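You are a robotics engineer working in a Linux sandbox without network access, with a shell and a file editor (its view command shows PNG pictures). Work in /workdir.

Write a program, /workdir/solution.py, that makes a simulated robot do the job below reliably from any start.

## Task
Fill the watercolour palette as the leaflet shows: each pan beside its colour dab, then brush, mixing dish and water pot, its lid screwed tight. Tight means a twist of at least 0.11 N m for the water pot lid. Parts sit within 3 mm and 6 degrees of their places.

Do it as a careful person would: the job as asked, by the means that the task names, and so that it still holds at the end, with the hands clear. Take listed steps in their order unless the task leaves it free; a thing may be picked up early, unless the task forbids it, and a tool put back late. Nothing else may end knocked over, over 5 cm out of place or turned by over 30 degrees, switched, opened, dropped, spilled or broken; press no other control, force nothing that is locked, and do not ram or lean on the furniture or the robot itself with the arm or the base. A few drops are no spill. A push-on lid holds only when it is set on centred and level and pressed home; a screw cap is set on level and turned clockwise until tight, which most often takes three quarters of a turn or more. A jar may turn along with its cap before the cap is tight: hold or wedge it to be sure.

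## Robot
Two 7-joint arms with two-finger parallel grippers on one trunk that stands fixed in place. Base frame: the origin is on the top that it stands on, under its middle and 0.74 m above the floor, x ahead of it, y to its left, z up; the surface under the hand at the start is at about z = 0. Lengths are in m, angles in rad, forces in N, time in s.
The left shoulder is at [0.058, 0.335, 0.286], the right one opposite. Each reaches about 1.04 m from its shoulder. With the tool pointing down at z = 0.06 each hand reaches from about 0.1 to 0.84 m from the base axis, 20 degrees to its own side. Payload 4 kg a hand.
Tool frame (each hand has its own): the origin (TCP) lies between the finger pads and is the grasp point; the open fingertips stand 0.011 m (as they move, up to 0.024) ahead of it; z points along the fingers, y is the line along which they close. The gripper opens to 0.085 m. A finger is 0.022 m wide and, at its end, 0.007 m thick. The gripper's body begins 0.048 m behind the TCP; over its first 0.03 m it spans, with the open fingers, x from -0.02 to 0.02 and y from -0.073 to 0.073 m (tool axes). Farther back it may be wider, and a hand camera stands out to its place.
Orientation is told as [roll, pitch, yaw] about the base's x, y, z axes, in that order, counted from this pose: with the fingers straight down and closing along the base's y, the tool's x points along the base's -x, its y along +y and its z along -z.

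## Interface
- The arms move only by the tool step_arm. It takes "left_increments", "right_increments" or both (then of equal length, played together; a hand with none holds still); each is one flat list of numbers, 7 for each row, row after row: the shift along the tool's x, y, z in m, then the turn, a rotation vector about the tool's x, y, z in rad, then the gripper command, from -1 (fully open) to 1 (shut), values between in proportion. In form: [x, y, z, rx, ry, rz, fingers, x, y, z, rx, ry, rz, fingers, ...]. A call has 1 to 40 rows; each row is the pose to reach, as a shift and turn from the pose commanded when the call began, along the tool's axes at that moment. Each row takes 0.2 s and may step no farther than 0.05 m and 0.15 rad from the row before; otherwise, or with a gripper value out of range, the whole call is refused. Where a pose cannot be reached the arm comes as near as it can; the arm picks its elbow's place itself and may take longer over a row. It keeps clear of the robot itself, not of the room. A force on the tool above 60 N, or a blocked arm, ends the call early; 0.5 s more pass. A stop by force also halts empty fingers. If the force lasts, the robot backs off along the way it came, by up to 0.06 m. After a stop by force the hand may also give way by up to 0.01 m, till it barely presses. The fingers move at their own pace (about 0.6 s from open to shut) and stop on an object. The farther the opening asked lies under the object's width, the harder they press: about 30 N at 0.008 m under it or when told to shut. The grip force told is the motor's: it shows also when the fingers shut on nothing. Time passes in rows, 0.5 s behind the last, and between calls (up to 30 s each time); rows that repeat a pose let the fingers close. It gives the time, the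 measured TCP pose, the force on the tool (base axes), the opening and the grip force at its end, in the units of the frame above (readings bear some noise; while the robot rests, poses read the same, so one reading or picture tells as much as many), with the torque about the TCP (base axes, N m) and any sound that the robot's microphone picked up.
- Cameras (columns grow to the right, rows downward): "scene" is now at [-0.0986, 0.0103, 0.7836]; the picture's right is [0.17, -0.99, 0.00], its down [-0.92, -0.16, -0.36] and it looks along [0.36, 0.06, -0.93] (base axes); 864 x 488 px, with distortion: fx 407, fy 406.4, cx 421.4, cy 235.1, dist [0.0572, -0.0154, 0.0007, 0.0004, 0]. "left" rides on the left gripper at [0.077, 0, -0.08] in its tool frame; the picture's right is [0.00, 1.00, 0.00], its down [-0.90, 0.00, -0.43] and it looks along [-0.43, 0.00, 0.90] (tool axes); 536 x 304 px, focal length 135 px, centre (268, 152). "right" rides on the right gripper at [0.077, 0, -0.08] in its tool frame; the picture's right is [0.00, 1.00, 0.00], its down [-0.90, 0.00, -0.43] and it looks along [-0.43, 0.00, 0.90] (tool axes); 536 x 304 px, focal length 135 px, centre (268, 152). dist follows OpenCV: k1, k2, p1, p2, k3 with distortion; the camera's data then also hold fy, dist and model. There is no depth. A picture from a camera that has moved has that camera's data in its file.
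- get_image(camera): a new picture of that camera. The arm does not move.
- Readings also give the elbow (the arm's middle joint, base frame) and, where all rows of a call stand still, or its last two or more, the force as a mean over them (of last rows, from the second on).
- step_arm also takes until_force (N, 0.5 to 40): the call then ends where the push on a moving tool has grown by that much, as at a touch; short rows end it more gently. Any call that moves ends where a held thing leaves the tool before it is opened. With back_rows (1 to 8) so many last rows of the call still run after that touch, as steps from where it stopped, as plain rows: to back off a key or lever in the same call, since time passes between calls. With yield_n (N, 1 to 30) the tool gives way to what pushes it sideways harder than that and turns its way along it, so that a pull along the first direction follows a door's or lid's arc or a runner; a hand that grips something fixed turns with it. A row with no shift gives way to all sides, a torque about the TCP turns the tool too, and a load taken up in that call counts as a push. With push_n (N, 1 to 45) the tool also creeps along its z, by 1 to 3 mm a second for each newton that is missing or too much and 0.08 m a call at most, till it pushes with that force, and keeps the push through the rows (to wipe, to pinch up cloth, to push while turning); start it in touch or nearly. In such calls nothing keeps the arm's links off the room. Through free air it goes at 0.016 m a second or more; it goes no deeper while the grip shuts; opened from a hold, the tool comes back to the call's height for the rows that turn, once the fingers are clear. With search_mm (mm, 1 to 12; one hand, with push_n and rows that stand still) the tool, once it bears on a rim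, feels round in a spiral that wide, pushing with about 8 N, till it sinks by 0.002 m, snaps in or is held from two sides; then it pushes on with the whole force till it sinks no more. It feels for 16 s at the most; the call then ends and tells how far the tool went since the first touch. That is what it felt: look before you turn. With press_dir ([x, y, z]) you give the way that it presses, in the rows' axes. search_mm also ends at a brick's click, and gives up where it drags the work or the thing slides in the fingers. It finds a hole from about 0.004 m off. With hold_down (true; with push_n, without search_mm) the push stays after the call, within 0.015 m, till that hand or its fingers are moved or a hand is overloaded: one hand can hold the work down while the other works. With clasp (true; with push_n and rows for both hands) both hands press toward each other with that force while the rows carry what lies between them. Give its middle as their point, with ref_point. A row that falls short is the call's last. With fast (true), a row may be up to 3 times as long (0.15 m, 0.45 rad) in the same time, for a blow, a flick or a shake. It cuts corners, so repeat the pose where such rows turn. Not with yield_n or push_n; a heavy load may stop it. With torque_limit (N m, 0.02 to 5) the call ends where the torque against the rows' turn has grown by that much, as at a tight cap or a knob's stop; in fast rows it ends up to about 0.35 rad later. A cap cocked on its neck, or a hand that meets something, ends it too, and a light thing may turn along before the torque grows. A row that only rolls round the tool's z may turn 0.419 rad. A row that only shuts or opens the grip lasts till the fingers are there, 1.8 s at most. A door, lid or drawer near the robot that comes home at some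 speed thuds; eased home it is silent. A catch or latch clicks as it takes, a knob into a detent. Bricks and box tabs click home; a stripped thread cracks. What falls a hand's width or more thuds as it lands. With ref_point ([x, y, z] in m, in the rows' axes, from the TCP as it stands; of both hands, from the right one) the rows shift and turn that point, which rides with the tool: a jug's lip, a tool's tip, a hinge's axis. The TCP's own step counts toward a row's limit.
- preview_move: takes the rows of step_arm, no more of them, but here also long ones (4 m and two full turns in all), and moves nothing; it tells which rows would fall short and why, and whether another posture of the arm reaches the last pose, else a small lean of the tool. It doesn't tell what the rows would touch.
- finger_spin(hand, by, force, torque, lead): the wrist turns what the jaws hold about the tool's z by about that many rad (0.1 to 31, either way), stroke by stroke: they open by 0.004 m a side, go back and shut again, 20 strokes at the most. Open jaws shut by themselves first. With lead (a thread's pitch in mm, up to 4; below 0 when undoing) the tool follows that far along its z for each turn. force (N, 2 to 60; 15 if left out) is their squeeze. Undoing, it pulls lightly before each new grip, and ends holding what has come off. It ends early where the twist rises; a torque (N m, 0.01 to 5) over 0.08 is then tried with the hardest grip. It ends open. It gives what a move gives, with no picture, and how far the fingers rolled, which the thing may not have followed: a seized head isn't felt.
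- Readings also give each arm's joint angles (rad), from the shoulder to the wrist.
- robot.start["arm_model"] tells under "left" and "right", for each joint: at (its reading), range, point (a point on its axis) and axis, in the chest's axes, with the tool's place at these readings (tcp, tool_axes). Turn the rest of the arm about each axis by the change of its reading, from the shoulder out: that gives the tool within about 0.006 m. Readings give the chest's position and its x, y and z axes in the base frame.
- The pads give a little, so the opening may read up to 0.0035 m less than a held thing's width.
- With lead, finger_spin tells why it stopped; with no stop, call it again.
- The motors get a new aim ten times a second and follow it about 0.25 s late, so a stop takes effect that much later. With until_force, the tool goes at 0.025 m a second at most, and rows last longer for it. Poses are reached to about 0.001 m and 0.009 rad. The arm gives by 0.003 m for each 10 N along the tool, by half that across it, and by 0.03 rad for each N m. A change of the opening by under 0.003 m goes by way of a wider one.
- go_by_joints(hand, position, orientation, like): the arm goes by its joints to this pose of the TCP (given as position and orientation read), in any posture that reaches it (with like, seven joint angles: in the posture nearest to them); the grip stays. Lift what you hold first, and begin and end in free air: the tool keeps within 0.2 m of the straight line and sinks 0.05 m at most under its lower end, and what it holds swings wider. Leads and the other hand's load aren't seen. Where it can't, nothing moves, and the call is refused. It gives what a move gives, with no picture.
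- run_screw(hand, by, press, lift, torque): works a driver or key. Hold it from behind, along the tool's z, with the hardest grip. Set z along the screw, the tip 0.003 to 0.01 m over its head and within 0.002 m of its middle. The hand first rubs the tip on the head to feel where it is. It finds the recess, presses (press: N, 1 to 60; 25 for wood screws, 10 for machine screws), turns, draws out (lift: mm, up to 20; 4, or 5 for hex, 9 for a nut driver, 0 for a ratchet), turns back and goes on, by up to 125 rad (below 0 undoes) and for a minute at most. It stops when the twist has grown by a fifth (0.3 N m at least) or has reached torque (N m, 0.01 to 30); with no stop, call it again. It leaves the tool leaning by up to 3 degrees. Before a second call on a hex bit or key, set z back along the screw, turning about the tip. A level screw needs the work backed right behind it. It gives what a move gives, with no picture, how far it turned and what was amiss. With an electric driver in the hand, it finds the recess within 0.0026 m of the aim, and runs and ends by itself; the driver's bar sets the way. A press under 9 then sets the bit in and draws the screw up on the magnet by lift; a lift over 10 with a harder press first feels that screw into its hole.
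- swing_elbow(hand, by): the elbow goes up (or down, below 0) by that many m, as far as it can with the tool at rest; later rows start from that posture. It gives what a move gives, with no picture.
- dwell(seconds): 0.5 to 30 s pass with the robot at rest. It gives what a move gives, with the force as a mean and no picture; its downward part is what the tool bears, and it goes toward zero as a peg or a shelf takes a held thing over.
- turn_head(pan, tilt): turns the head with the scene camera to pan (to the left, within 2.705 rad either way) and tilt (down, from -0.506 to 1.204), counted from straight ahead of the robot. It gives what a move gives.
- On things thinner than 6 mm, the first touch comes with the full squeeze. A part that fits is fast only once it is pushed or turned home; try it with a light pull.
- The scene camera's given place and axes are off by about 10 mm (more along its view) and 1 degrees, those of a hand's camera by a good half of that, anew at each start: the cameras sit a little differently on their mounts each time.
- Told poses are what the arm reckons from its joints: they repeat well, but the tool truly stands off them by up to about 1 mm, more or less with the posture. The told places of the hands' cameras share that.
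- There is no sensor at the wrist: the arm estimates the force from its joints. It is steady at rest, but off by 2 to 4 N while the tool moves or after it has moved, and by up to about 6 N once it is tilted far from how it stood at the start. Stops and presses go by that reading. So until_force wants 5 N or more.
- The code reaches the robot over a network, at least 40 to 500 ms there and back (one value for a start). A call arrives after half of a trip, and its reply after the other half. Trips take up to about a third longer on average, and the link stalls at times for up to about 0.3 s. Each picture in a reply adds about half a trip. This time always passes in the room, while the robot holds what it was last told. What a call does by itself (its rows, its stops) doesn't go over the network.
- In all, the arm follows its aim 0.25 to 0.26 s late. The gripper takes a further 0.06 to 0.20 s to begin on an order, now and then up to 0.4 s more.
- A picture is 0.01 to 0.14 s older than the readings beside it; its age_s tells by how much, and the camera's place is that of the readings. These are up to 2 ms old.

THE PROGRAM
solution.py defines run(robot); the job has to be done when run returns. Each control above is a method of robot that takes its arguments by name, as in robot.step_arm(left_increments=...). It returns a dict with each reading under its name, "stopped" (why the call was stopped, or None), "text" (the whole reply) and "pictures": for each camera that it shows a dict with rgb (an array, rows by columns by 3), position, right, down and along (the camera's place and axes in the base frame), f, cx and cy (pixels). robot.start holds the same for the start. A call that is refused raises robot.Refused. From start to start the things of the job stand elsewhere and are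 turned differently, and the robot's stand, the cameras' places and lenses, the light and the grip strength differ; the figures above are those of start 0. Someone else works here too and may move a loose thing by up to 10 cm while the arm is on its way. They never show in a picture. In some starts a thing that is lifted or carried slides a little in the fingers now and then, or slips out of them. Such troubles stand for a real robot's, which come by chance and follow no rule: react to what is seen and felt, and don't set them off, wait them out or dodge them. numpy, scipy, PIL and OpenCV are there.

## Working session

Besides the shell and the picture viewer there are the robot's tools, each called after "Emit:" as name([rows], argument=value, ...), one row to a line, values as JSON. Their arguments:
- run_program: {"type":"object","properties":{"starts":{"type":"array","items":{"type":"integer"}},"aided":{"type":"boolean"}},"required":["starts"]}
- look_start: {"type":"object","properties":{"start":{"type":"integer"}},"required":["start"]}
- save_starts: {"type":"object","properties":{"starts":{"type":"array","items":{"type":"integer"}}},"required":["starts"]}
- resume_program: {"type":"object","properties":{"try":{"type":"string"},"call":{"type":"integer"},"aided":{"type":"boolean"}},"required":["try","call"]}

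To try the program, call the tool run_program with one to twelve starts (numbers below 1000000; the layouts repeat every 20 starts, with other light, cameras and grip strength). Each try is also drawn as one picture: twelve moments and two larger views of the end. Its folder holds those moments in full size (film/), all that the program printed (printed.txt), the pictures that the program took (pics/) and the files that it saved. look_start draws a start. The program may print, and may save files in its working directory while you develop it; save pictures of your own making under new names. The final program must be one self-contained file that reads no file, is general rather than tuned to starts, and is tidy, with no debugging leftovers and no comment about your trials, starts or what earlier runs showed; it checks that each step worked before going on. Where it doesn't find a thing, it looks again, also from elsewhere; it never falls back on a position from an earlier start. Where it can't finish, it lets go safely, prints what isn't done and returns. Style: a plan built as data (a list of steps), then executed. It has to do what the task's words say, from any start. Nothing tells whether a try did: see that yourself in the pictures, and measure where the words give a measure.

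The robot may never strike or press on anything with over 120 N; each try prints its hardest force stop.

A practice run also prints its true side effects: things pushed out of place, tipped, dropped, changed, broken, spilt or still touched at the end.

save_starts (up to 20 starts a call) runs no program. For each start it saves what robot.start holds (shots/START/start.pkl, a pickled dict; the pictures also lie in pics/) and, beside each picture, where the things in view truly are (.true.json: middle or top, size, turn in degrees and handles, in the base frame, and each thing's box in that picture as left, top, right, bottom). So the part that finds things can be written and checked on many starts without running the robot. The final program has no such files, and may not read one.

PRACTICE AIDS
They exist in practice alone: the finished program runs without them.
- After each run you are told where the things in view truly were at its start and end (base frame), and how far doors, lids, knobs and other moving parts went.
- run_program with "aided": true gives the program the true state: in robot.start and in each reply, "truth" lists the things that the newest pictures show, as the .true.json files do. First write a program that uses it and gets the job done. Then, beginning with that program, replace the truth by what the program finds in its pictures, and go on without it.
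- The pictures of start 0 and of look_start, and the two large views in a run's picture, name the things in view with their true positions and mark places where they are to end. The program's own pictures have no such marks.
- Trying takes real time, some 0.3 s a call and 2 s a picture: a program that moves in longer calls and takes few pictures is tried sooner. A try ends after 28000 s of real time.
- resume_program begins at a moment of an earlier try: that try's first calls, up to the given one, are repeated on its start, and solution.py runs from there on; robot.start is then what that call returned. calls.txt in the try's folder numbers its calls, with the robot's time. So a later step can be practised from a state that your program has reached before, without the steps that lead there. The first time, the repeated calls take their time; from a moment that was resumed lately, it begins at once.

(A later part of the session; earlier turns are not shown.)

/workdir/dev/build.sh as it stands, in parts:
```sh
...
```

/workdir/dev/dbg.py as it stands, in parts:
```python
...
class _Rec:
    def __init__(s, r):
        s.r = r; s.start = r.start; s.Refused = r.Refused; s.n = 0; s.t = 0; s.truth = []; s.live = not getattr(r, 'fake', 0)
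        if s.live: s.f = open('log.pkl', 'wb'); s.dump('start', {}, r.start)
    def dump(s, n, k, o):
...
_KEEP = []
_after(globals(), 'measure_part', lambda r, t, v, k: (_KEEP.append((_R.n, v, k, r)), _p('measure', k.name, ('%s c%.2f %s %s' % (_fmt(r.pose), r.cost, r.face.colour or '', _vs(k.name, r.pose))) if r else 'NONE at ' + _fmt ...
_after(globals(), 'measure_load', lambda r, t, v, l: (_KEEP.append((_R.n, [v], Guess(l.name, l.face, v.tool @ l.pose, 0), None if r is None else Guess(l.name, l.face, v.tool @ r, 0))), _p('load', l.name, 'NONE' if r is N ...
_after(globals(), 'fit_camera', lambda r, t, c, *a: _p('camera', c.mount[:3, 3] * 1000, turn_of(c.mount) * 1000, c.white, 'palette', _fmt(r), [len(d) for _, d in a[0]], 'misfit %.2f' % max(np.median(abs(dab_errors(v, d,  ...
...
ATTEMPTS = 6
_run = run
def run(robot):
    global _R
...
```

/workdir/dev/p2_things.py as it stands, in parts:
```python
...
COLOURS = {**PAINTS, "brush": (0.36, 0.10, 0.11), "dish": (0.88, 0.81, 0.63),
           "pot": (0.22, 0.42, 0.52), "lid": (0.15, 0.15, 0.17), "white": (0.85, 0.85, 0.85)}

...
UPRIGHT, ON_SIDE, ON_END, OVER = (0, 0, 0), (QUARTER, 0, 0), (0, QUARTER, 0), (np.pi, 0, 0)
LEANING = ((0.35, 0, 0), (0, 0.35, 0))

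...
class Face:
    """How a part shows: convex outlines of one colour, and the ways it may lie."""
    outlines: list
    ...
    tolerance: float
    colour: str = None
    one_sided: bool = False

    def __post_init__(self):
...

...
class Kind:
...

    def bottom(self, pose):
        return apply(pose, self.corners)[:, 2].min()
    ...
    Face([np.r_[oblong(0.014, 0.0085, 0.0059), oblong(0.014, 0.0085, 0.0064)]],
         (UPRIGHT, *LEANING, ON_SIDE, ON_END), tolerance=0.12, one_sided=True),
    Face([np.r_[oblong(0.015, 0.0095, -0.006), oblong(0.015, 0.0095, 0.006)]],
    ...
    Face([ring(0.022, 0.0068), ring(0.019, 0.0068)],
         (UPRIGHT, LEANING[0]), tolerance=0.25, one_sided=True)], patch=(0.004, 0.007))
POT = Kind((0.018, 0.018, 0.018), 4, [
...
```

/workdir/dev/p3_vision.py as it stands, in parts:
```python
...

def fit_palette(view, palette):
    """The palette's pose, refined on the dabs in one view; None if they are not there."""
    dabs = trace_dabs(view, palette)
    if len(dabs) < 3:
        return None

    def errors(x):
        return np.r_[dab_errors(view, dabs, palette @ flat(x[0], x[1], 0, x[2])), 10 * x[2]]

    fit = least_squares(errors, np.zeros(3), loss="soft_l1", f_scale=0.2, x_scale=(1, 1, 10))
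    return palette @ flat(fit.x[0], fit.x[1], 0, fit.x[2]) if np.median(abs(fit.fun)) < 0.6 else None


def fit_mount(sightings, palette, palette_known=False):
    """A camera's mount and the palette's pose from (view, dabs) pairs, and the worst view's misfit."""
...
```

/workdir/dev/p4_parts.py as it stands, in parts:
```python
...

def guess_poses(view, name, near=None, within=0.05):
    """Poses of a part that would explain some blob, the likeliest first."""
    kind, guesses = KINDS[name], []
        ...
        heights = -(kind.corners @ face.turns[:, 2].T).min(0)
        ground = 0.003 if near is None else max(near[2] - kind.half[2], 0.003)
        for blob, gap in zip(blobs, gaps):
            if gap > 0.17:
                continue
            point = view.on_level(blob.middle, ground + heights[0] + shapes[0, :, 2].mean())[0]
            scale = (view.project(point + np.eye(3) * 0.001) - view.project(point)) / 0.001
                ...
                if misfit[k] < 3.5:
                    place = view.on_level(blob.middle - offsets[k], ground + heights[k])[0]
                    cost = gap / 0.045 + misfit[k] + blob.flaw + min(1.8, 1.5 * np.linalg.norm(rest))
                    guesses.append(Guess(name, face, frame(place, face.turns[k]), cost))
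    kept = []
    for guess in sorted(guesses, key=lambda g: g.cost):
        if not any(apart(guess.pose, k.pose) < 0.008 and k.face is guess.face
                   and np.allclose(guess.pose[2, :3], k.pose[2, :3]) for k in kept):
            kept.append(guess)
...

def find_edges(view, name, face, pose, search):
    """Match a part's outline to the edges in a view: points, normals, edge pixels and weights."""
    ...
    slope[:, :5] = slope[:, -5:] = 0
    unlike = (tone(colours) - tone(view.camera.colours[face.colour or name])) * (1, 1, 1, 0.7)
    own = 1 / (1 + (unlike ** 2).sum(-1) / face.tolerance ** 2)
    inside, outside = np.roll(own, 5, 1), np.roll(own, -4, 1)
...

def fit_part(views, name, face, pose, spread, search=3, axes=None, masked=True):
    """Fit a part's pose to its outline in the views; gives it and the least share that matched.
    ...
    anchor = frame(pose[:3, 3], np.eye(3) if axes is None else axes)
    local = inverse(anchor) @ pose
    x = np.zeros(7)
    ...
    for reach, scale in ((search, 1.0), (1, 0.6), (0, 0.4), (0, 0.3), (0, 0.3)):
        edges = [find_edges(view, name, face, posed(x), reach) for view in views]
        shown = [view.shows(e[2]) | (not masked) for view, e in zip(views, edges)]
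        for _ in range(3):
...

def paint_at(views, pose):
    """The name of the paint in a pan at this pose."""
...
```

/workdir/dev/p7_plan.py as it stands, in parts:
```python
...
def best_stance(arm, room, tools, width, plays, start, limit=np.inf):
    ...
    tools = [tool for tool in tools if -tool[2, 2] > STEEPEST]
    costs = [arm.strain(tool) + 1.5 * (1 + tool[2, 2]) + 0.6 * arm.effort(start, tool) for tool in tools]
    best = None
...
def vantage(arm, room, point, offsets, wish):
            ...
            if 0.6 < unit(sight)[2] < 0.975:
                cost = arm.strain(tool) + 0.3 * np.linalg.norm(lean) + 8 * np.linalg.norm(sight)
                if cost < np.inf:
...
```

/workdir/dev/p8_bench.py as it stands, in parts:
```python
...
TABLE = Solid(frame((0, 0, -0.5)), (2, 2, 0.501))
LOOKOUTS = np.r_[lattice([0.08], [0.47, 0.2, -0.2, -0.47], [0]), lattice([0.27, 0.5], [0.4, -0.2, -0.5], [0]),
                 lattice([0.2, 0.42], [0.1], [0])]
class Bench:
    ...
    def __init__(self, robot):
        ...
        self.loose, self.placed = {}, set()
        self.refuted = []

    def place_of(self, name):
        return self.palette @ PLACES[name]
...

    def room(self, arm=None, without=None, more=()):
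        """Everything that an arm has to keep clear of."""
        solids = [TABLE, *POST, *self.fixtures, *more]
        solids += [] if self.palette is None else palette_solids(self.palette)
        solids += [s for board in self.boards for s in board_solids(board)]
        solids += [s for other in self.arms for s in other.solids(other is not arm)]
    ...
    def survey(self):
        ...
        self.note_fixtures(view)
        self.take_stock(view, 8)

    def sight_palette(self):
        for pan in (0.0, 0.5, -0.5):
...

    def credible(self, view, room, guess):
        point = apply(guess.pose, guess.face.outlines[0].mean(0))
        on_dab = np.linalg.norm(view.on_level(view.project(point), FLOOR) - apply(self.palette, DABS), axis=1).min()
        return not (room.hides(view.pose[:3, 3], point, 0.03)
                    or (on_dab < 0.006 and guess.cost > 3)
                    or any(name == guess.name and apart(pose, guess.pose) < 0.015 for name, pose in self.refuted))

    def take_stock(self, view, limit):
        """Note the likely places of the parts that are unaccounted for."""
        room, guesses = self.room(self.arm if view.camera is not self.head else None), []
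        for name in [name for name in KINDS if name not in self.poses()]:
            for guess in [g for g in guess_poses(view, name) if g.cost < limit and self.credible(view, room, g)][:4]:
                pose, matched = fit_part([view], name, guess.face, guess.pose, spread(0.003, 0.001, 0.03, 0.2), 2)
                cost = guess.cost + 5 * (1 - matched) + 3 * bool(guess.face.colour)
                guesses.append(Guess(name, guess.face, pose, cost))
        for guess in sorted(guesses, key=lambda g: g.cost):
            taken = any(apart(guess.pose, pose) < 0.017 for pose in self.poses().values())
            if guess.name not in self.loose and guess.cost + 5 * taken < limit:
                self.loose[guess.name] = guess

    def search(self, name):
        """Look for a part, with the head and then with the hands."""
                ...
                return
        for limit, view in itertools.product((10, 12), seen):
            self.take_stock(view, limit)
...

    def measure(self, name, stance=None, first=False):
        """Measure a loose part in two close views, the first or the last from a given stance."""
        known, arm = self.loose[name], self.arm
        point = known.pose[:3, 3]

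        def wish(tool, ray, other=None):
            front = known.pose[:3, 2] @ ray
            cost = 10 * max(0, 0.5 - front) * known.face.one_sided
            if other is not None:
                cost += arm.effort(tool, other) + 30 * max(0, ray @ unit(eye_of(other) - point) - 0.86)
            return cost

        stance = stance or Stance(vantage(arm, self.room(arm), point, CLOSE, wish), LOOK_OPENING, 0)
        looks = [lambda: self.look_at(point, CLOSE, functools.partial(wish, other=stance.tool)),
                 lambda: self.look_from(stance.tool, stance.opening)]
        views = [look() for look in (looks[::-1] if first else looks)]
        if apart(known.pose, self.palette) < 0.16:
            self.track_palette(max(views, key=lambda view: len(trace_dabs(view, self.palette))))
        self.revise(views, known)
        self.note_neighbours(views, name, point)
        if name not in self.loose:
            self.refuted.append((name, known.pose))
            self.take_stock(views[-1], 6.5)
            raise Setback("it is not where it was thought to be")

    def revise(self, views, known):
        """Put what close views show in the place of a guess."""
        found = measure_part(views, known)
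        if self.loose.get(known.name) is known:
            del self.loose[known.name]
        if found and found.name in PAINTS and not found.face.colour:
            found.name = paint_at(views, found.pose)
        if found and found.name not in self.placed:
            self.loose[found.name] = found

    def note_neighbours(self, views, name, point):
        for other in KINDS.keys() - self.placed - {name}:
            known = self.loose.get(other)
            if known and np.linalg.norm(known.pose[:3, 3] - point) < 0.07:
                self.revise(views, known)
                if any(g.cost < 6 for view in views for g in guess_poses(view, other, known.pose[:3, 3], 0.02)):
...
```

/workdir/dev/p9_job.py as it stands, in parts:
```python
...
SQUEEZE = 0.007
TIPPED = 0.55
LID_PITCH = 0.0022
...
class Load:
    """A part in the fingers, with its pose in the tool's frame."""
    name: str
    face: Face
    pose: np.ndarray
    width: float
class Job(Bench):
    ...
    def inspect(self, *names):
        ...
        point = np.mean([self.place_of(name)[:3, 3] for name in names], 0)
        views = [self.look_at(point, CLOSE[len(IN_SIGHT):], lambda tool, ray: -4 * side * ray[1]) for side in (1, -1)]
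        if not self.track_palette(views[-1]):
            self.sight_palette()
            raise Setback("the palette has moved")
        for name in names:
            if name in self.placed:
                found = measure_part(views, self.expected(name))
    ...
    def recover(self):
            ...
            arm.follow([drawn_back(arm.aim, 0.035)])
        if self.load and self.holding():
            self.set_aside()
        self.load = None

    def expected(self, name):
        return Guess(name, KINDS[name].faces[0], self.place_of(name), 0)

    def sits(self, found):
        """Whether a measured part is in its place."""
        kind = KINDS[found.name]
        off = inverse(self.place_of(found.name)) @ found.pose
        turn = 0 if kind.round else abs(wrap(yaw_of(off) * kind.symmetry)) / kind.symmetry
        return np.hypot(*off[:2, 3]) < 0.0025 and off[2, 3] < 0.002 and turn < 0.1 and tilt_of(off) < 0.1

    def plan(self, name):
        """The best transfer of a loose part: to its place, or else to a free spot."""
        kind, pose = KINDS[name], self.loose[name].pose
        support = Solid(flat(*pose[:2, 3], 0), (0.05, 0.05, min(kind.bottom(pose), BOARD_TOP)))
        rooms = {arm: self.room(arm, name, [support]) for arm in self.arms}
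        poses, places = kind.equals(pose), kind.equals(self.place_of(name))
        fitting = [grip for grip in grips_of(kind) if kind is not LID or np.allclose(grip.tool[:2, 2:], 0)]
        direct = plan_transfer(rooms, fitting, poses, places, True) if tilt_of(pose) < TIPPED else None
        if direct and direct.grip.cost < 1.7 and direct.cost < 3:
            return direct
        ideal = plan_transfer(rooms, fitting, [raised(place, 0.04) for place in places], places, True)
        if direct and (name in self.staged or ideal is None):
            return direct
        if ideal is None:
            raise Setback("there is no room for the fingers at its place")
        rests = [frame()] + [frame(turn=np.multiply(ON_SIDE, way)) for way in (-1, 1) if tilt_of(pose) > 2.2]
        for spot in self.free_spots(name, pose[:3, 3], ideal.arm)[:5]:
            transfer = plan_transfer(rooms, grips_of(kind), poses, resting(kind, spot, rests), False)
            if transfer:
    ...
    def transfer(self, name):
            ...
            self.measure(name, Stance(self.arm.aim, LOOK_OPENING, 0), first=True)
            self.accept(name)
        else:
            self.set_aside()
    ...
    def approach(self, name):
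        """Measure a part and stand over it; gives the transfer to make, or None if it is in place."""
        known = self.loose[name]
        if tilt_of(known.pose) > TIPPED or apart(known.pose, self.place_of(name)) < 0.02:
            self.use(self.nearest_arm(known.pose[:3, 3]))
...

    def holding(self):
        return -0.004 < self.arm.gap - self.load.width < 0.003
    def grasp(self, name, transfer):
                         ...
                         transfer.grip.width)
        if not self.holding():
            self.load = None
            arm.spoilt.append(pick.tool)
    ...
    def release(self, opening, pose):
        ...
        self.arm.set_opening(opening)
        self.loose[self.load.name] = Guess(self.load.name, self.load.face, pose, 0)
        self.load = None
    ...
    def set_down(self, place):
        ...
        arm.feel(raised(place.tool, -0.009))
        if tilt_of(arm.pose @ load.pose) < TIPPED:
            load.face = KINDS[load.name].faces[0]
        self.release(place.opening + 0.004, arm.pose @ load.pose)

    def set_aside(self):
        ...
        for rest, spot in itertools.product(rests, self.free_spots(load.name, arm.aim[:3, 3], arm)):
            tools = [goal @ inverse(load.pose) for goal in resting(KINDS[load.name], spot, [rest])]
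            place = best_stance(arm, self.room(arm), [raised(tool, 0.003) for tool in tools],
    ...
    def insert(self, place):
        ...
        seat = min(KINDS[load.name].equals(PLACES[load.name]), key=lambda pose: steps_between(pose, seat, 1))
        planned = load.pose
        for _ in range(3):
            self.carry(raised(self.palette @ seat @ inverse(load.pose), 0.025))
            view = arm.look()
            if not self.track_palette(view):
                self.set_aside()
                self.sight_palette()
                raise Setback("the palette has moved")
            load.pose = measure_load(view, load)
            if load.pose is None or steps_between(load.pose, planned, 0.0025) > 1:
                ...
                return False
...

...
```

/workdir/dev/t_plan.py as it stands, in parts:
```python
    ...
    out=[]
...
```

View /workdir/pics/a.png

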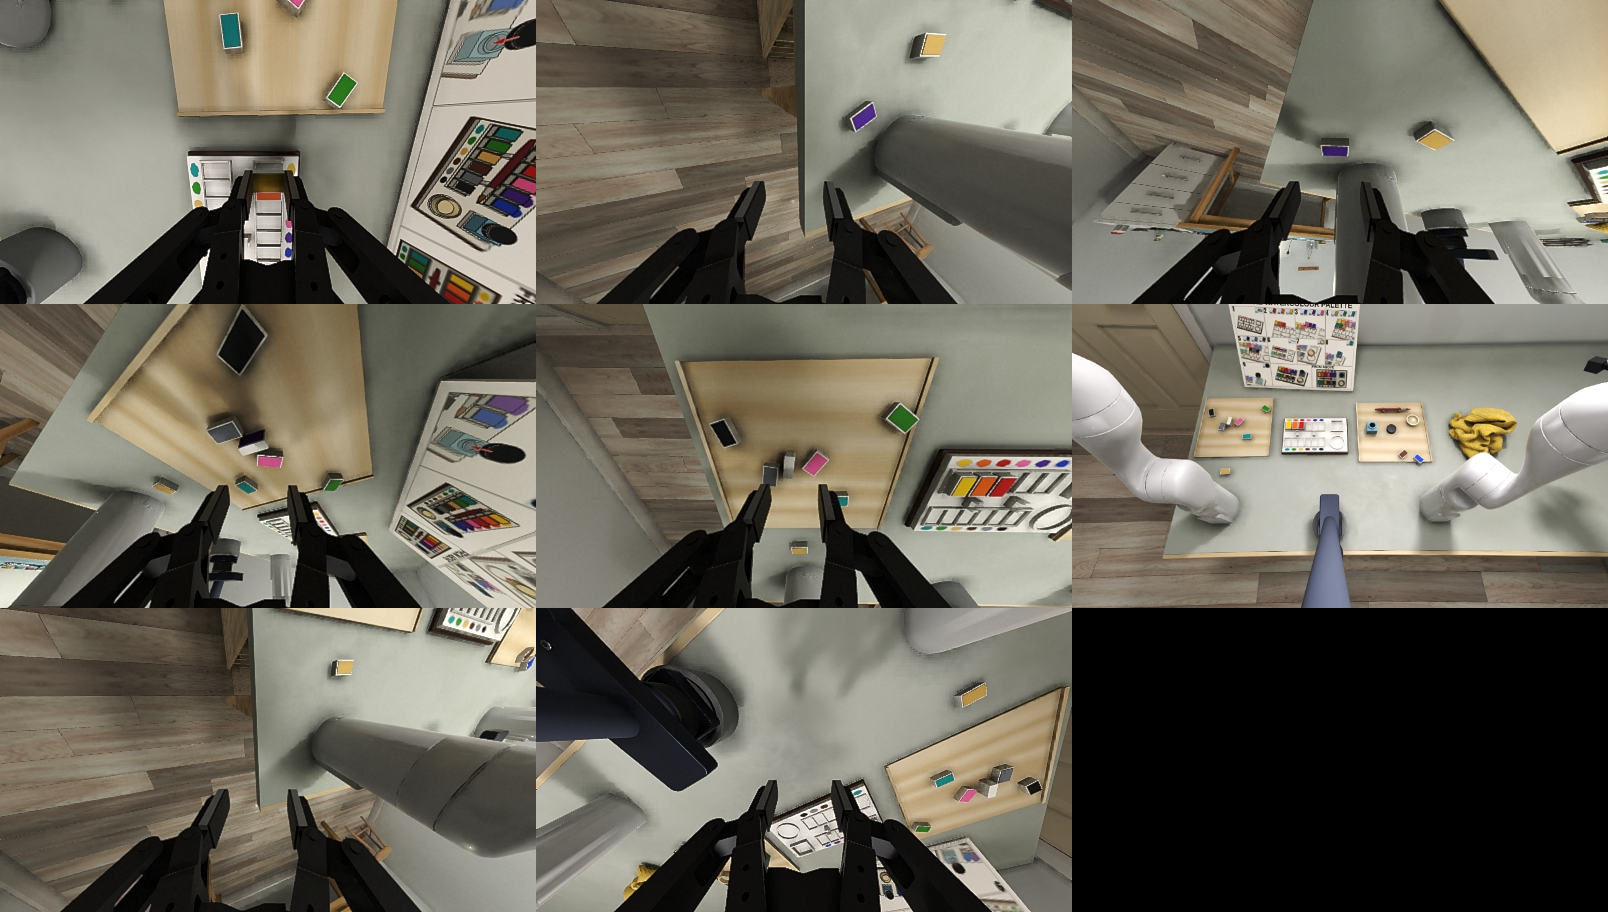

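```bash
cd /workdir/dev; cat > pc.py <<'EOF'
import json,glob
from sol import *; from mont import *
def pic(f):
    p=json.load(open(f[:-3]+'json')); p['rgb']=cv2.imread(f)[...,::-1].copy(); return p
def crop(v,pt,size=256,m=0.035):
    c=v.project(np.array(pt,float)); r=int(np.abs(v.project(pt+ring(m,0,8))-c).max())
    if not (5<c[0]<v.rgb.shape[1]-5 and 5<c[1]<v.rgb.shape[0]-5) or r>200: return None
    return cv2.resize(cv2.getRectSubPix(v.rgb.astype(np.uint8),(2*r+1,2*r+1),tuple(np.round(c))),(size,size),interpolation=cv2.INTER_CUBIC)
EOF
python3 - <<'EOF'
from pc import *
cams={'left':Camera(frame((.0092,-.0054,.0079),(.0059,-.0083,-.0048))),'right':Camera(),'scene':Camera(frame((.0057,.0048,-.022),(.001,.008,.0045)))}
F=sorted(glob.glob('../runs/008_start0/pics/*.png'))[3:]
C=[l.split()[0] for l in open('../runs/008_start0/calls.txt') if 'get_image' in l]; M=dict(zip(map(int,C),F))
ims=[]
for k in (129,131,134,140,152,162,170,175):
    v=View(pic(M[k]),cams[M[k].split('_')[-1][:-4]]); ims.append(crop(v,[.362,.355,.016]))
for c in ('scene','left','right'): ims.append(crop(View(pic(f'../shots/14/pics/000_{c}.png'),Camera()),[0.195,0.287,0.01]))
F=sorted(glob.glob('../runs/008_start1/pics/*.png'))[3:]
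C=[l.split()[0] for l in open('../runs/008_start1/calls.txt') if 'get_image' in l]; M=dict(zip(map(int,C),F))
ims.append(cv2.resize(pic(M[49])['rgb'][150:220,233:303],(256,256),interpolation=cv2.INTER_CUBIC))
mont([i for i in ims if i is not None],'../pics/a.png',6)
a=cv2.imread('../pics/a.png'); b=np.hstack([cv2.resize(cv2.imread(M[k]),(768,436)) for k in (363,365)]); cv2.imwrite('../pics/a.png',np.vstack([a,b]))
EOF
```

```text
(no output)
```

View /workdir/pics/a.png

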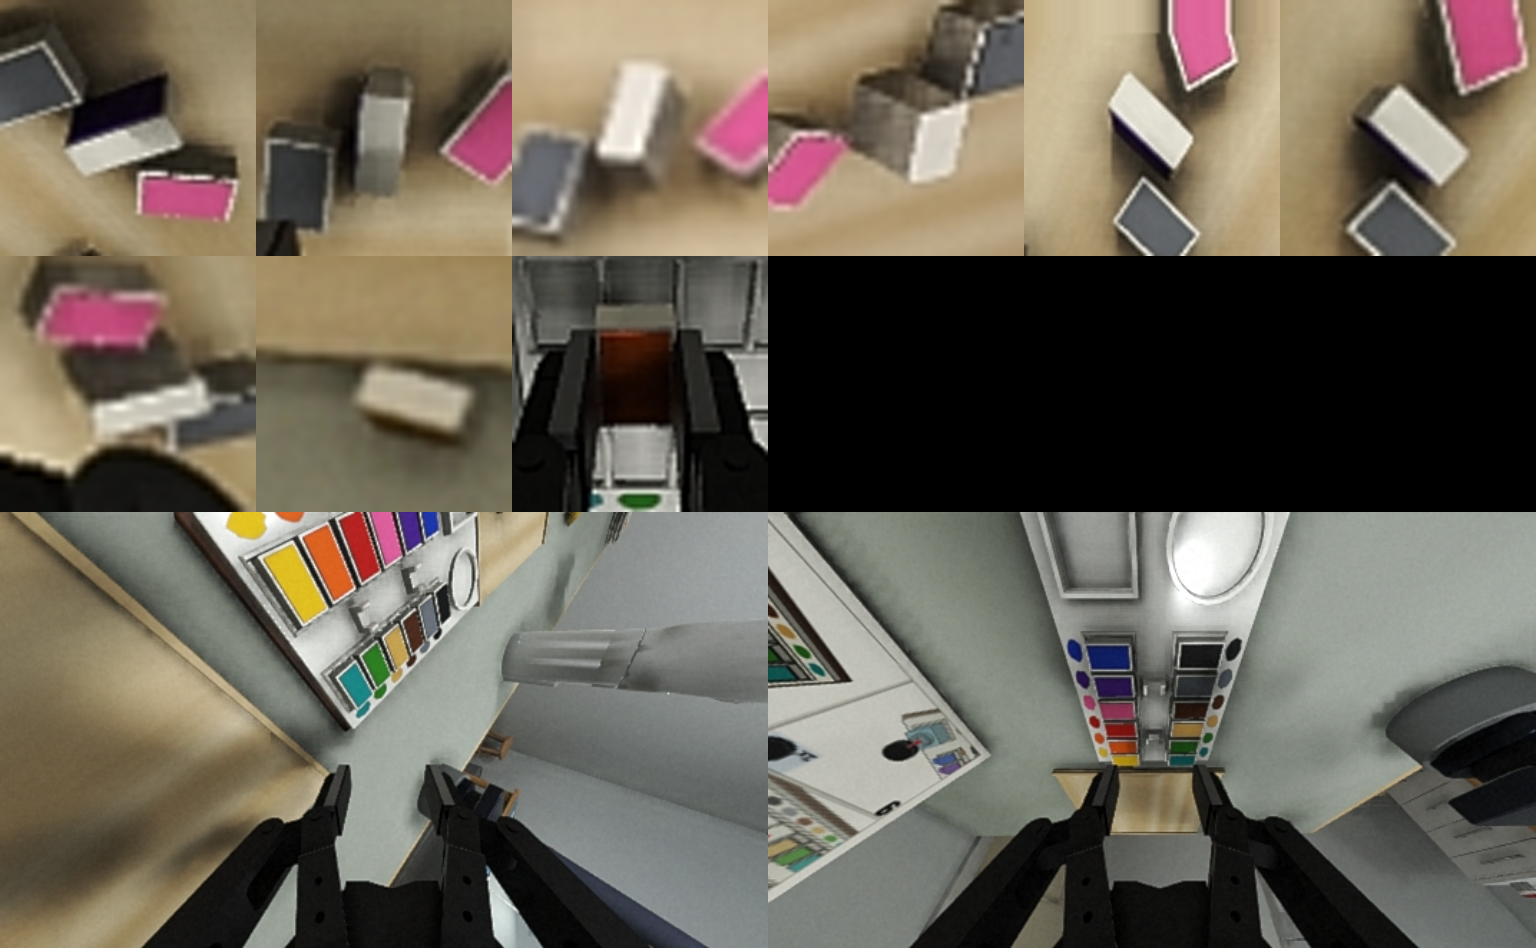

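```bash
cd /workdir/dev; cat > ed.py <<'EOF'
class F:
    def __init__(s,f): s.f=f; s.s=open(f).read()
    def __enter__(s): return s
    def __exit__(s,t,*a):
        if t is None: open(s.f,'w').write(s.s)
    def r(s,a,b,n=1):
        assert s.s.count(a)>=1 and (n==0 or s.s.count(a)==n),(s.f,s.s.count(a),a); s.s=s.s.replace(a,b)
    def between(s,a,b,new):
        i=s.s.index(a); j=s.s.index(b,i) if b else len(s.s); s.s=s.s[:i]+new+s.s[j:]
EOF
python3 - <<'EOF'
from ed import F
with F('p2_things.py') as f:
    f.r("LEANING = ((0.35, 0, 0), (0, 0.35, 0))","LEANING = ((0.35, 0, 0), (0, 0.35, 0), (0.7, 0, 0))")
    f.r('''    """How a part shows: convex outlines of one colour, and the ways it may lie."""''','''    """How a part shows when it lies in certain ways: convex outlines of one colour.

    normal: the way that a flat face looks; None for the outline of a whole body.
    """''')
    f.r("    colour: str = None\n    one_sided: bool = False\n","    normal: tuple = None\n    colour: str = None\n")
    f.r("    def bottom(self, pose):",'''    def face(self, pose):
        """The face that shows from above."""
        return max(self.faces, key=lambda face: pose[2, :3] @ (face.normal or UP))

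    def bottom(self, pose):''')
    f.between("         (UPRIGHT, *LEANING, ON_SIDE","BRUSH = ",'''         (UPRIGHT, *LEANING), tolerance=0.12, normal=(0, 0, 1)),
    Face([lattice([-0.015, 0.015], [0.0095], [-0.006, 0.006])], (ON_SIDE,), 0.16, (0, 1, 0), "white"),
    Face([lattice([-0.015], [-0.0095, 0.0095], [-0.006, 0.006])], (ON_END,), 0.16, (-1, 0, 0), "white"),
    Face([oblong(0.015, 0.0095, -0.006)], (OVER,), 0.16, (0, 0, -1), "white")], patch=(0.0095, 0.006))
''')
    f.r("tolerance=0.25, one_sided=True)","tolerance=0.25, normal=(0, 0, 1))")
    f.r('"white": (0.85, 0.85, 0.85)','"white": (0.9, 0.9, 0.9)')
with F('p4_parts.py') as f:
    f.r("    name: str\n    face: Face\n","    name: str\n")
    f.r('''def guess_poses(view, name, near=None, within=0.05):
    """Poses of a part that would explain some blob, the likeliest first."""''','''def guess_poses(view, name, ground, near=None, within=0.05):
    """Poses of a part that would explain some blob, the likeliest first; ground(point) is a height."""''')
    f.r("        ground = 0.003 if near is None else max(near[2] - kind.half[2], 0.003)\n","")
    f.r("            point = view.on_level(blob.middle, ground + heights[0]","            level = ground(view.on_level(blob.middle, 0.02)[0])\n            point = view.on_level(blob.middle, level + heights[0]")
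    f.r("offsets[k], ground + heights[k]","offsets[k], level + heights[k]")
    f.r("min(1.8, 1.5 * np.linalg.norm(rest))","min(1.5, 1.5 * np.linalg.norm(rest))")
    f.r("Guess(name, face, frame(place","Guess(name, frame(place")
    f.r('''        if not any(apart(guess.pose, k.pose) < 0.008 and k.face is guess.face
                   and np.allclose(guess.pose[2, :3], k.pose[2, :3]) for k in kept):''','''        if not any(apart(guess.pose, k.pose) < 0.008 and np.allclose(guess.pose[2, :3], k.pose[2, :3]) for k in kept):''')
    f.r("def find_edges(view, name, face, pose, search):","def find_edges(view, name, face, pose, search, shades):")
    f.r('''    unlike = (tone(colours) - tone(view.camera.colours[face.colour or name])) * (1, 1, 1, 0.7)
    own = 1 / (1 + (unlike ** 2).sum(-1) / face.tolerance ** 2)''','''    unlike = tone(colours)[:, :, None] - tone(np.outer(shades, view.camera.colours[face.colour or name]))
    own = 1 / (1 + (unlike ** 2 @ (1, 1, 1, 0.5)).min(-1) / face.tolerance ** 2)''')
    f.between("def fit_part","    local = inverse(anchor)",'''def fit_part(views, name, pose, spread, search, held=False):
    """Fit a part's pose to its outline in the views; gives it and the least share that matched.

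    spread: how far the pose may be off, as three shifts and three turns in the base's axes,
    or in the tool's for a part that is held, and so lies in the fingers' shadow.
    """
    face = KINDS[name].face(pose)
    anchor = frame(pose[:3, 3], views[0].tool[:3, :3] if held else np.eye(3))
''')
    f.r("posed(x), reach) for view in views]","posed(x), reach, (1, 0.45, 0.2) if held else (1,)) for view in views]")
    f.r("| (not masked)","| held")
    f.between("def paint_at",None,'''def facing(view, pose, normal):
    return pose[:3, :3] @ normal @ unit(view.pose[:3, 3] - pose[:3, 3])


def top_colour(view, pan):
    points = apply(pan, lattice(np.linspace(-0.01, 0.01, 7), np.linspace(-0.005, 0.005, 4), [0.0062]))
    return np.median(view.colour_at(view.project(points)), 0)


def paint_in(views, pan):
    """The name of the paint in an upright pan."""
    return min(PAINTS, key=lambda name: sum(tone_gap(top_colour(v, pan), v.camera.colours[name]) for v in views))


def paint_side(views, pan):
    """The pose of a pan that stands on an edge, turned so that its top is where the paint shows."""
    def whiteness(pose):
        view = max(views, key=lambda view: facing(view, pose, UP))
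        colour = top_colour(view, pose) + 0.01
        return colour.min() ** 2 / colour.max() if facing(view, pose, UP) > 0.25 else 0.085

    return min(pan, pan @ frame(turn=np.pi * np.array(PAN.face(pan).normal)), key=whiteness)


def in_sight(view, name, pose):
    return view.shows(view.project(apply(pose, KINDS[name].face(pose).outlines[0]))).mean() > 0.7


def levelled(pose):
    """The pose turned so that its steepest axis is plumb."""
    steepest = abs(pose[2, :3]).argmax()
    across = np.cross(pose[:3, steepest] * np.sign(pose[2, steepest]), UP)
    turn = frame(turn=unit(across) * np.arcsin(np.linalg.norm(across)))
    return frame(pose[:3, 3], (turn @ pose)[:3, :3])


def measure_part(views, known, ground):
    """A part's pose from close views of where it is thought to be; None if it is not there."""
    name, kind = known.name, KINDS[known.name]

    def guesses():
        yield known
        yield from sorted((g for view in views for g in guess_poses(view, name, ground, known.pose[:3, 3])[:4]),
                          key=lambda g: g.cost)

    best = None
    for guess in guesses():
        pose, matched = fit_part(views, name, guess.pose, spread(0.005, 0.006, 0.15, 0.2), 5)
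        if matched < 0.85:
            pose, matched = fit_part(views, name, pose, spread(0.005, 0.006, 0.2, 0.2), 2)
        face = kind.face(pose)
        cost = 1 - matched + 0.15 * bool(face.colour)
        if (face is kind.face(guess.pose) and cost < (best.cost - 0.02 if best else 0.5)
                and -0.004 < kind.bottom(levelled(pose)) - ground(pose[:3, 3]) < 0.05
                and (face.normal is None or all(facing(view, pose, face.normal) > 0.15 for view in views))):
            best = Guess(name, pose, cost)
            if cost < 0.15:
                break
    return best


def settle(views, guess, ground):
    """Lay a measured part level, and on the ground, where the views leave room for that."""
    name, kind = guess.name, KINDS[guess.name]
    lean = np.arccos(min(1, abs(guess.pose[2, :3]).max())) * kind.half.max()
    pose, matched = fit_part(views, name, levelled(guess.pose), spread(0.003, 0.003, 0, 0.1), 1)
    sunk = ground(pose[:3, 3]) - kind.bottom(pose)
    if lean > (0.0026 if 1 - matched < guess.cost + 0.06 or abs(sunk) < 0.001 else 0.0016):
        return guess
    if abs(sunk) < 0.003:
        pose, _ = fit_part(views, name, raised(pose, sunk), spread(0.003, 0, 0, 0.1), 1)
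    return Guess(name, pose, guess.cost)


''')
with F('p3_vision.py') as f:
    f.between("def fit_palette","def fit_mount",'''def fit_palette(view, palette):
    """The palette's pose, refined on the dabs in one view; None if they are not there."""
    dabs = trace_dabs(view, palette)
    if len(dabs) < 2:
        return None
    for stiffness in (200, 10):
        fit = least_squares(lambda x: np.r_[dab_errors(view, dabs, palette @ flat(*x[:2], 0, x[2])), stiffness * x[2]],
                            np.zeros(3), loss="soft_l1", f_scale=0.2, x_scale=(1, 1, 10))
        if np.median(abs(fit.fun)) < 0.3 and (len(dabs) > 3 or abs(fit.x).max() < 0.002):
            return palette @ flat(*fit.x[:2], 0, fit.x[2])
    return None


''')
with F('p7_plan.py') as f:
    f.r("0.6 * arm.effort(start, tool) for tool in tools]","0.6 * np.tanh(arm.effort(start, tool)) for tool in tools]")
    f.r("0.3 * np.linalg.norm(lean)","0.6 * np.linalg.norm(lean)")
with F('p8_bench.py') as f:
    f.r("        self.refuted = []\n","        self.refuted = []\n        self.tight = False\n")
    f.r("    def room(self, arm=None",'''    def ground(self, point):
        """The height of the palette, board or table under a point."""
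        for solid, height in [(palette_solids(self.palette)[0], FLOOR),
                              *((board_solids(board)[0], BOARD_TOP) for board in self.boards)]:
            if (abs(apply(inverse(solid.pose), point)[:2]) < np.subtract(solid.half[:2], 0.005)).all():
                return height
        return 0.0

    def sits(self, found):
        """Whether a measured part is in its place."""
        kind = KINDS[found.name]
        off = inverse(self.place_of(found.name)) @ found.pose
        turn = 0 if kind.round else abs(wrap(yaw_of(off) * kind.symmetry)) / kind.symmetry
        proud = apply(off, kind.corners * (1, 1, 0))[:, 2].max()
        return (np.hypot(*off[:2, 3]) < 0.0024 and proud < 0.0025 and turn < 0.1 and tilt_of(off) < 0.2
                and (kind is not LID or self.tight))

    def room(self, arm=None''')
    f.r("        self.take_stock(view, 8)\n\n    def sight","        self.take_stock(view, LIKELY)\n\n    def sight")
    f.r("LOOKOUTS = ","LIKELY = 5.5\nLOOKOUTS = ")
    f.between("    def credible","    def search",'''    def credible(self, view, room, guess):
        point = guess.pose[:3, 3] + UP * 0.005
        return not (room.hides(view.pose[:3, 3], point, 0.03)
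                    or any(name == guess.name and apart(pose, guess.pose) < 0.015 for name, pose in self.refuted))

    def take_stock(self, view, limit):
        """Note the likely places of the parts that are unaccounted for."""
        room, guesses = self.room(None if view.camera is self.head else self.arm), []
        for name in [name for name in KINDS if name not in self.poses()]:
            some = [g for g in guess_poses(view, name, self.ground) if g.cost < limit and self.credible(view, room, g)]
            for guess in some[:4]:
                pose, matched = fit_part([view], name, guess.pose, spread(0.003, 0.001, 0.03, 0.2), 2)
                pale = name == "grey" or bool(KINDS[name].face(pose).colour)
                like_a_cell = pale and self.ground(pose[:3, 3]) == FLOOR
                guesses.append(Guess(name, pose, guess.cost + 5 * (1 - matched) + 3 * like_a_cell))
        for guess in sorted(guesses, key=lambda g: g.cost):
            taken = any(apart(guess.pose, pose) < 0.017 for pose in self.poses().values())
            if guess.name not in self.loose and guess.cost + 4 * taken < limit:
                self.loose[guess.name] = guess

''')
    f.r("self.take_stock(view, 8)","self.take_stock(view, LIKELY)")
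    f.r("product((10, 12), seen)","product((7, 8.5, 11), seen)")
    f.between("    def measure(self",None,'''    def measure(self, name, stance=None, first=False):
        """Measure a loose part in two close views, the first or the last from a given stance."""
        known, arm = self.loose[name], self.arm
        point, axis = known.pose[:3, 3], known.pose[:3, 2]
        on_edge = abs(axis[2]) < 0.7
        axis = axis * np.sign(axis @ (eye_of(arm.aim) - point if on_edge else UP))

        def from_front(tool, ray):
            return 10 * max(0, (0.45 if on_edge else 0.7) - axis @ ray)

        def from_aside(tool, ray):
            alike = ray @ unit(eye_of(stance.tool) - point)
            return from_front(tool, -ray if on_edge else ray) + arm.effort(tool, stance.tool) + 30 * max(0, alike - 0.85)

        stance = stance or Stance(vantage(arm, self.room(arm), point, CLOSE, from_front), LOOK_OPENING, 0)
        looks = [lambda: self.look_at(point, CLOSE, from_aside), lambda: self.look_from(stance.tool, stance.opening)]
        views = [look() for look in (looks[::-1] if first else looks)]
        if apart(known.pose, self.palette) < 0.16:
            self.track_palette(max(views, key=lambda view: len(trace_dabs(view, self.palette))))
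        self.revise(views, known)
        self.note_neighbours(views, name, point)
        if name not in self.poses():
            self.refuted.append((name, known.pose))
            for view in views:
                self.take_stock(view, LIKELY)
            raise Setback("it is not where it was thought to be")

    def revise(self, views, known):
        """Put what close views show in the place of a guess."""
        found = measure_part(views, known, self.ground)
        if self.loose.get(known.name) is known:
            del self.loose[known.name]
        if found and found.name in PAINTS:
            if PAN.face(found.pose).colour:
                found.pose = paint_side(views, found.pose)
            else:
                found.name = paint_in(views, found.pose)
        if found is None or found.name in self.placed:
            return
        if self.sits(found):
            self.loose.pop(found.name, None)
            self.placed.add(found.name)
        else:
            self.loose[found.name] = settle(views, found, self.ground)

    def note_neighbours(self, views, name, point):
        for other in [other for other in KINDS if other not in self.placed | {name}]:
            known = self.loose.get(other)
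            if known and np.linalg.norm(known.pose[:3, 3] - point) < 0.07:
                if all(in_sight(view, other, known.pose) for view in views):
                    self.revise(views, known)
                if any(g.cost < 4 for view in views for g in guess_poses(view, other, self.ground, point, 0.08)):
                    self.loose.setdefault(other, known)
            else:
                for guess in guess_poses(views[-1], other, self.ground, point, 0.07)[:1]:
                    if guess.cost < 2.5 and not KINDS[other].face(guess.pose).colour:
                        self.revise(views, guess)

    def free_spots(self, name, near, arm):
        """Level, free spots for a part, those near a point and handy for an arm first."""
        radius = np.hypot(*KINDS[name].half[:2]) + 0.01
        spots = lattice(np.arange(0.14, 0.46, 0.015), np.arange(-0.36, 0.36, 0.015), [0])
        space = self.room(self.arm, name, boards=False).distances(spots + UP * 0.01)[1:].min(0)
        for board in self.boards:
            beyond = (abs(apply(inverse(board), spots)) - BOARD[0])[:, :2].max(1)
            spots[beyond < 0, 2] = BOARD_TOP
            space = np.minimum(space, abs(beyond))
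        reach = np.linalg.norm(spots[:, :2] - arm.shoulder[:2], axis=1)
        costs = (np.linalg.norm(spots - near, axis=1) - 8 * np.minimum(space, radius + 0.025)
                 + 5 * np.maximum(abs(reach - 0.43) - 0.13, 0) + 5 * np.maximum(0.19 - np.hypot(*spots.T[:2]), 0))
        chosen = []
        for index in np.argsort(costs):
            if space[index] > min(radius, 0.04) and all(np.linalg.norm(spots[index] - c) > 0.08 for c in chosen):
                chosen.append(spots[index])
        return chosen


''')
    f.r("without=None, more=()):","without=None, boards=True):")
    f.r("*self.fixtures, *more]","*self.fixtures]")
    f.r("for board in self.boards for s in board_solids(board)]","for board in self.boards if boards for s in board_solids(board)]")
with F('p9_job.py') as f:
    f.r("    name: str\n    face: Face\n","    name: str\n")
    f.r("TIPPED = 0.55","DRAWN_IN = 0.0008\nTIPPED = 0.55\nVAGUE = 20")
    f.between("        views = [self.look_at(point, CLOSE[len","        if not self.track",'''        views = [self.look_at(point, CLOSE[len(IN_SIGHT):],
                              lambda tool, ray: 4 * np.linalg.norm(ray - (0, side, 0.92)) + 2 * tilt_of(tool @ DOWN))
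                 for side in (0.4, -0.4)]
''')
    f.between("        for name in names:\n            if name in self.placed:","        for name in names:\n            self.put",'''        for name in [name for name in names if name in self.placed]:
            self.placed.remove(name)
            expected = Guess(name, self.place_of(name), 0)
            self.revise(views, expected)
            if name not in self.poses():
                self.loose[name] = expected
''')
    f.between("        if self.load and self.holding():","    def plan(",'''        if self.load and self.holding():
            self.set_aside()
        elif self.load:
            name, point = self.load.name, (arm.aim @ self.load.pose)[:3, 3]
            self.loose[name] = Guess(name, flat(*point[:2], self.ground(point) + KINDS[name].half[2]), VAGUE)
            self.load = None

''')
    f.between("        support = Solid","        poses, places =","        rooms = {arm: self.room(arm, name) for arm in self.arms}\n")
    f.r('''        rests = [frame()] + [frame(turn=np.multiply(ON_SIDE, way)) for way in (-1, 1) if tilt_of(pose) > 2.2]
''','''        rest = frame(turn=ON_SIDE if tilt_of(pose) > 2.2 else UPRIGHT)
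''')
    f.r("resting(kind, spot, rests), False)","resting(kind, spot, rest), False)")
    f.between("            self.accept(name)\n","    def holding",'''        else:
            self.set_aside()

    def approach(self, name):
        """Measure a part and stand over it; gives the transfer to make, or None if it is in place."""
        for _ in range(3):
            known, transfer = self.loose[name], None
            tipped = tilt_of(known.pose) > TIPPED
            if not tipped and known.cost < VAGUE and apart(known.pose, self.place_of(name)) > 0.002:
                with contextlib.suppress(Setback):
                    transfer = self.plan(name)
            self.use(transfer.arm if transfer else self.nearest_arm(known.pose[:3, 3]))
            hover = transfer and Stance(drawn_back(transfer.pick.tool, HOVER), transfer.pick.opening + 0.008, 0)
            self.measure(name, hover, first=not hover)
            if name in self.placed:
                return None
            if tilt_of(self.loose[name].pose) > TIPPED:
                if tipped:
                    break
            else:
                transfer = self.plan(name)
                if transfer.arm is self.arm and self.arm.effort(self.arm.aim, transfer.pick.tool) < 0.2:
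                    return transfer
        return self.plan(name)

''')
    f.between("        known = self.loose[name]\n        self.load = Load","        if not self.holding():\n            self.load = None",'''        x, _, z = (inverse(arm.pose) @ pick.tool @ inverse(transfer.grip.tool))[:3, 3]
        pose = inverse(transfer.grip.tool)
        self.load = Load(name, frame((x, pose[1, 3], z - DRAWN_IN), pose[:3, :3]), transfer.grip.width)
''')
    f.r("Guess(self.load.name, self.load.face, pose, 0)","Guess(self.load.name, pose, 0)")
    f.r('''        if tilt_of(arm.pose @ load.pose) < TIPPED:
            load.face = KINDS[load.name].faces[0]
''','')
    f.r("resting(KINDS[load.name], spot, [rest])","resting(KINDS[load.name], spot, rest)")
    f.between("        planned = load.pose\n","        if load.name == \"lid\":\n            tool",'''        for _ in range(3):
            self.carry(raised(self.palette @ seat @ inverse(load.pose), 0.025))
            view = arm.look()
            pose = measure_load(view, load)
            if pose is None:
                return False
            if not self.track_palette(view):
                self.carry(vantage(arm, self.room(arm), self.palette[:3, 3], FAR, lambda tool, ray: 0))
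                if not self.track_palette(arm.look()):
                    raise Setback("the palette is not to be seen")
                continue
            tool = self.palette @ seat @ inverse(pose)
            if apart(tool, arm.pose) < 0.006:
                break
        else:
            tool = self.palette @ seat @ inverse(pose)
            self.carry(raised(tool, 0.025))
''')
    f.between("def resting","def run",'''def resting(kind, spot, rest):
    """Poses of a part that lies on a spot, turned all ways."""
    return [flat(*spot, yaw) @ raised(rest, -kind.bottom(rest)) for yaw in np.radians(range(0, 360, 30))]


def measure_load(view, load):
    """The pose of a held part in the tool's frame; None if it has slid in the fingers.

    One view cannot tell a shift along the tool's x from one along its z, so each gets half the blame.
    """
    pose, matched = fit_part([view], load.name, view.tool @ load.pose,
                             np.array([0.003, 0.0004, 0.0003, 0.02, 0.04, 0.02]), 4, held=True)
    shift = (inverse(view.tool) @ pose - load.pose)[0, 3]
    if matched < 0.35 or abs(shift) > 0.002:
        return None
    return frame((0.55 * shift, 0, 0.55 * shift)) @ load.pose


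''')
with F('dbg.py') as f:
    f.r("'log.pkl'","'shots.pkl'")
    f.r("lambda r, t, v, k: (_KEEP.append((_R.n, v, k, r))","lambda r, t, v, k, g: (_KEEP.append((_R.n, v, k, r))")
    f.r("r.face.colour or ''","KINDS[k.name].face(r.pose).colour or ''")
    f.r("Guess(l.name, l.face, ","Guess(l.name, ",2)
    f.r("_run = run\n","_after(globals(), 'fit_part', lambda r, t, v, n, p, s, *a: s[1] == 0.0004 and _p('held', n, (inverse(v[0].tool) @ (r[0] - p))[:3, 3] * 1000, np.degrees(turn_of(inverse(v[0].tool) @ r[0] @ inverse(p) @ v[0].tool)), 'm%.2f' % r[1], 'prior', _vs(n, p)))\n_run = run\n")
    f.between("_p('load', l.name","\n","_p('load', l.name, 'NONE' if r is None else _vs(l.name, v.tool @ r))))")
with F('lg.py') as f: f.r("log.pkl","shots.pkl")
with F('viz.py') as f:
    f.r("def overlay(v,n,face,p,size=260):\n","def overlay(v,n,p,size=260):\n    face=KINDS[n].face(p)\n"); f.r("face,p,0)","face,p,0,(1,))")
with F('t_plan.py') as f:
    f.r("Guess(n,KINDS[n].faces[0],","Guess(n,"); f.r("take_stock(v,8)","take_stock(v,5.5)")
EOF
./build.sh; python3 t_plan.py 14 5 | cut -c1-400
cat > t_x.py <<'EOF'
from pc import *; from viz import overlay
np.set_printoptions(precision=1,suppress=True,linewidth=170)
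cam=Camera(frame((.0092,-.0054,.0079),(.0059,-.0083,-.0048)),np.array([226.,222,211]))
F=sorted(glob.glob('../runs/008_start0/pics/*.png'))[3:]
C=[l.split()[0] for l in open('../runs/008_start0/calls.txt') if 'get_image' in l]; M=dict(zip(map(int,C),F))
V={k:View(pic(M[k]),cam) for k in (129,131,140,152,162)}; print({k:M[k][-9:] for k in V})
ims=[]
for ks in ((129,131),(131,152)):
    vs=[V[k] for k in ks]; g=measure_part(vs,Guess('purple',flat(.365,.345,.024),0),lambda p:.006)
    if g: p=paint_side(vs,g.pose); print(g.pose[:3,3]*1000,g.cost,p[:3,2]); ims+=[overlay(v,'purple',p) for v in vs]
    else: print(None)
EOF
python3 t_x.py
```

```text
1702 ../solution.py
START 14 2 stock 15.4s pink:1.1/16 grey:1.3/16 purple:1.4/11 blue:1.8/32 green:2.0/19 pot:2.2/25 dish:2.2/30 teal:2.2/15 lid:2.4/27 orange:2.5/15 brown:2.7/26 yellow:2.7/320 black:3.1/19 ochre:3.3/307 brush:4.3/26 red:4.6/21 MISSING []
   purple@[0.27 0.43] l w19 lean15 play14 c1.3/2.0  0.2s
   ochre@[0.2  0.29] r w30 lean0 play14 c0.8/2.1  0.5s
   grey@[0.34 0.38] l w30 lean0 play14 c0.6/2.2  0.7s
   brown@[ 0.17 -0.28] l w30 lean0 play5 c0.6/2.9  0.8s
START 5 2 stock 20.4s black:1.4/16 pink:1.7/11 dish:2.0/18 yellow:2.0/15 teal:2.0/9 green:2.1/14 brown:2.1/12 blue:2.1/9 orange:2.2/6 lid:2.4/14 brush:3.1/15 pot:3.1/11 red:3.6/9 grey:3.8/301 ochre:4.4/9 purple:5.0/? MISSING []
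   pink@[0.3 0.4] l w30 lean15 play14 c1.4/2.3  0.7s
   green@[0.44 0.36] l w19 lean15 play14 c1.3/2.1  0.6s
   teal@[0.27 0.32] r w30 lean15 play14 c1.3/2.1  0.5s
   ochre@[0.25 0.38] r w30 lean15 play14 c1.6/2.6  0.8s
   dish@[ 0.29 -0.29] l w44 lean0 play14 c0.6/1.6  1.0s
{129: '_left.png', 131: '_left.png', 140: 'right.png', 152: '_left.png', 162: '_left.png'}
[361.2 355.7  15.1] 0.20000000000000004 [0.1 1.  0. ]
[361.3 355.8  14.9] 0.17500000000000002 [0.1 1.  0. ]
```

```bash
cd /workdir/dev; python3 - <<'EOF'
from ed import F
with F('p2_things.py') as f:
    f.r("ROW = 0.0313","TRAY = oblong(0.069, 0.114, FLOOR) - (0, 0.037, 0)\nROW = 0.0313")
with F('p8_bench.py') as f:
    f.between("        for solid, height in [(palette_solids","        return 0.0",'''        for pose, corners in [(self.palette, TRAY), *((board, BOARD) for board in self.boards)]:
            local = (point[:2] - pose[:2, 3]) @ pose[:2, :2]
            if min(*(corners[0, :2] - local), *(local - corners[2, :2])) > 0.004:
                return corners[0, 2]
''')
    f.between("                pale = name","        for guess in sorted(guesses",'''                white = bool(KINDS[name].face(pose).colour)
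                like_a_cell = (white or name == "grey") and self.ground(pose[:3, 3]) == FLOOR
                guesses.append(Guess(name, pose, guess.cost + 5 * (1 - matched) + 1.2 * white + 3 * like_a_cell))
''')
EOF
./build.sh dbg
```

```text
1764 ../solution.py
```

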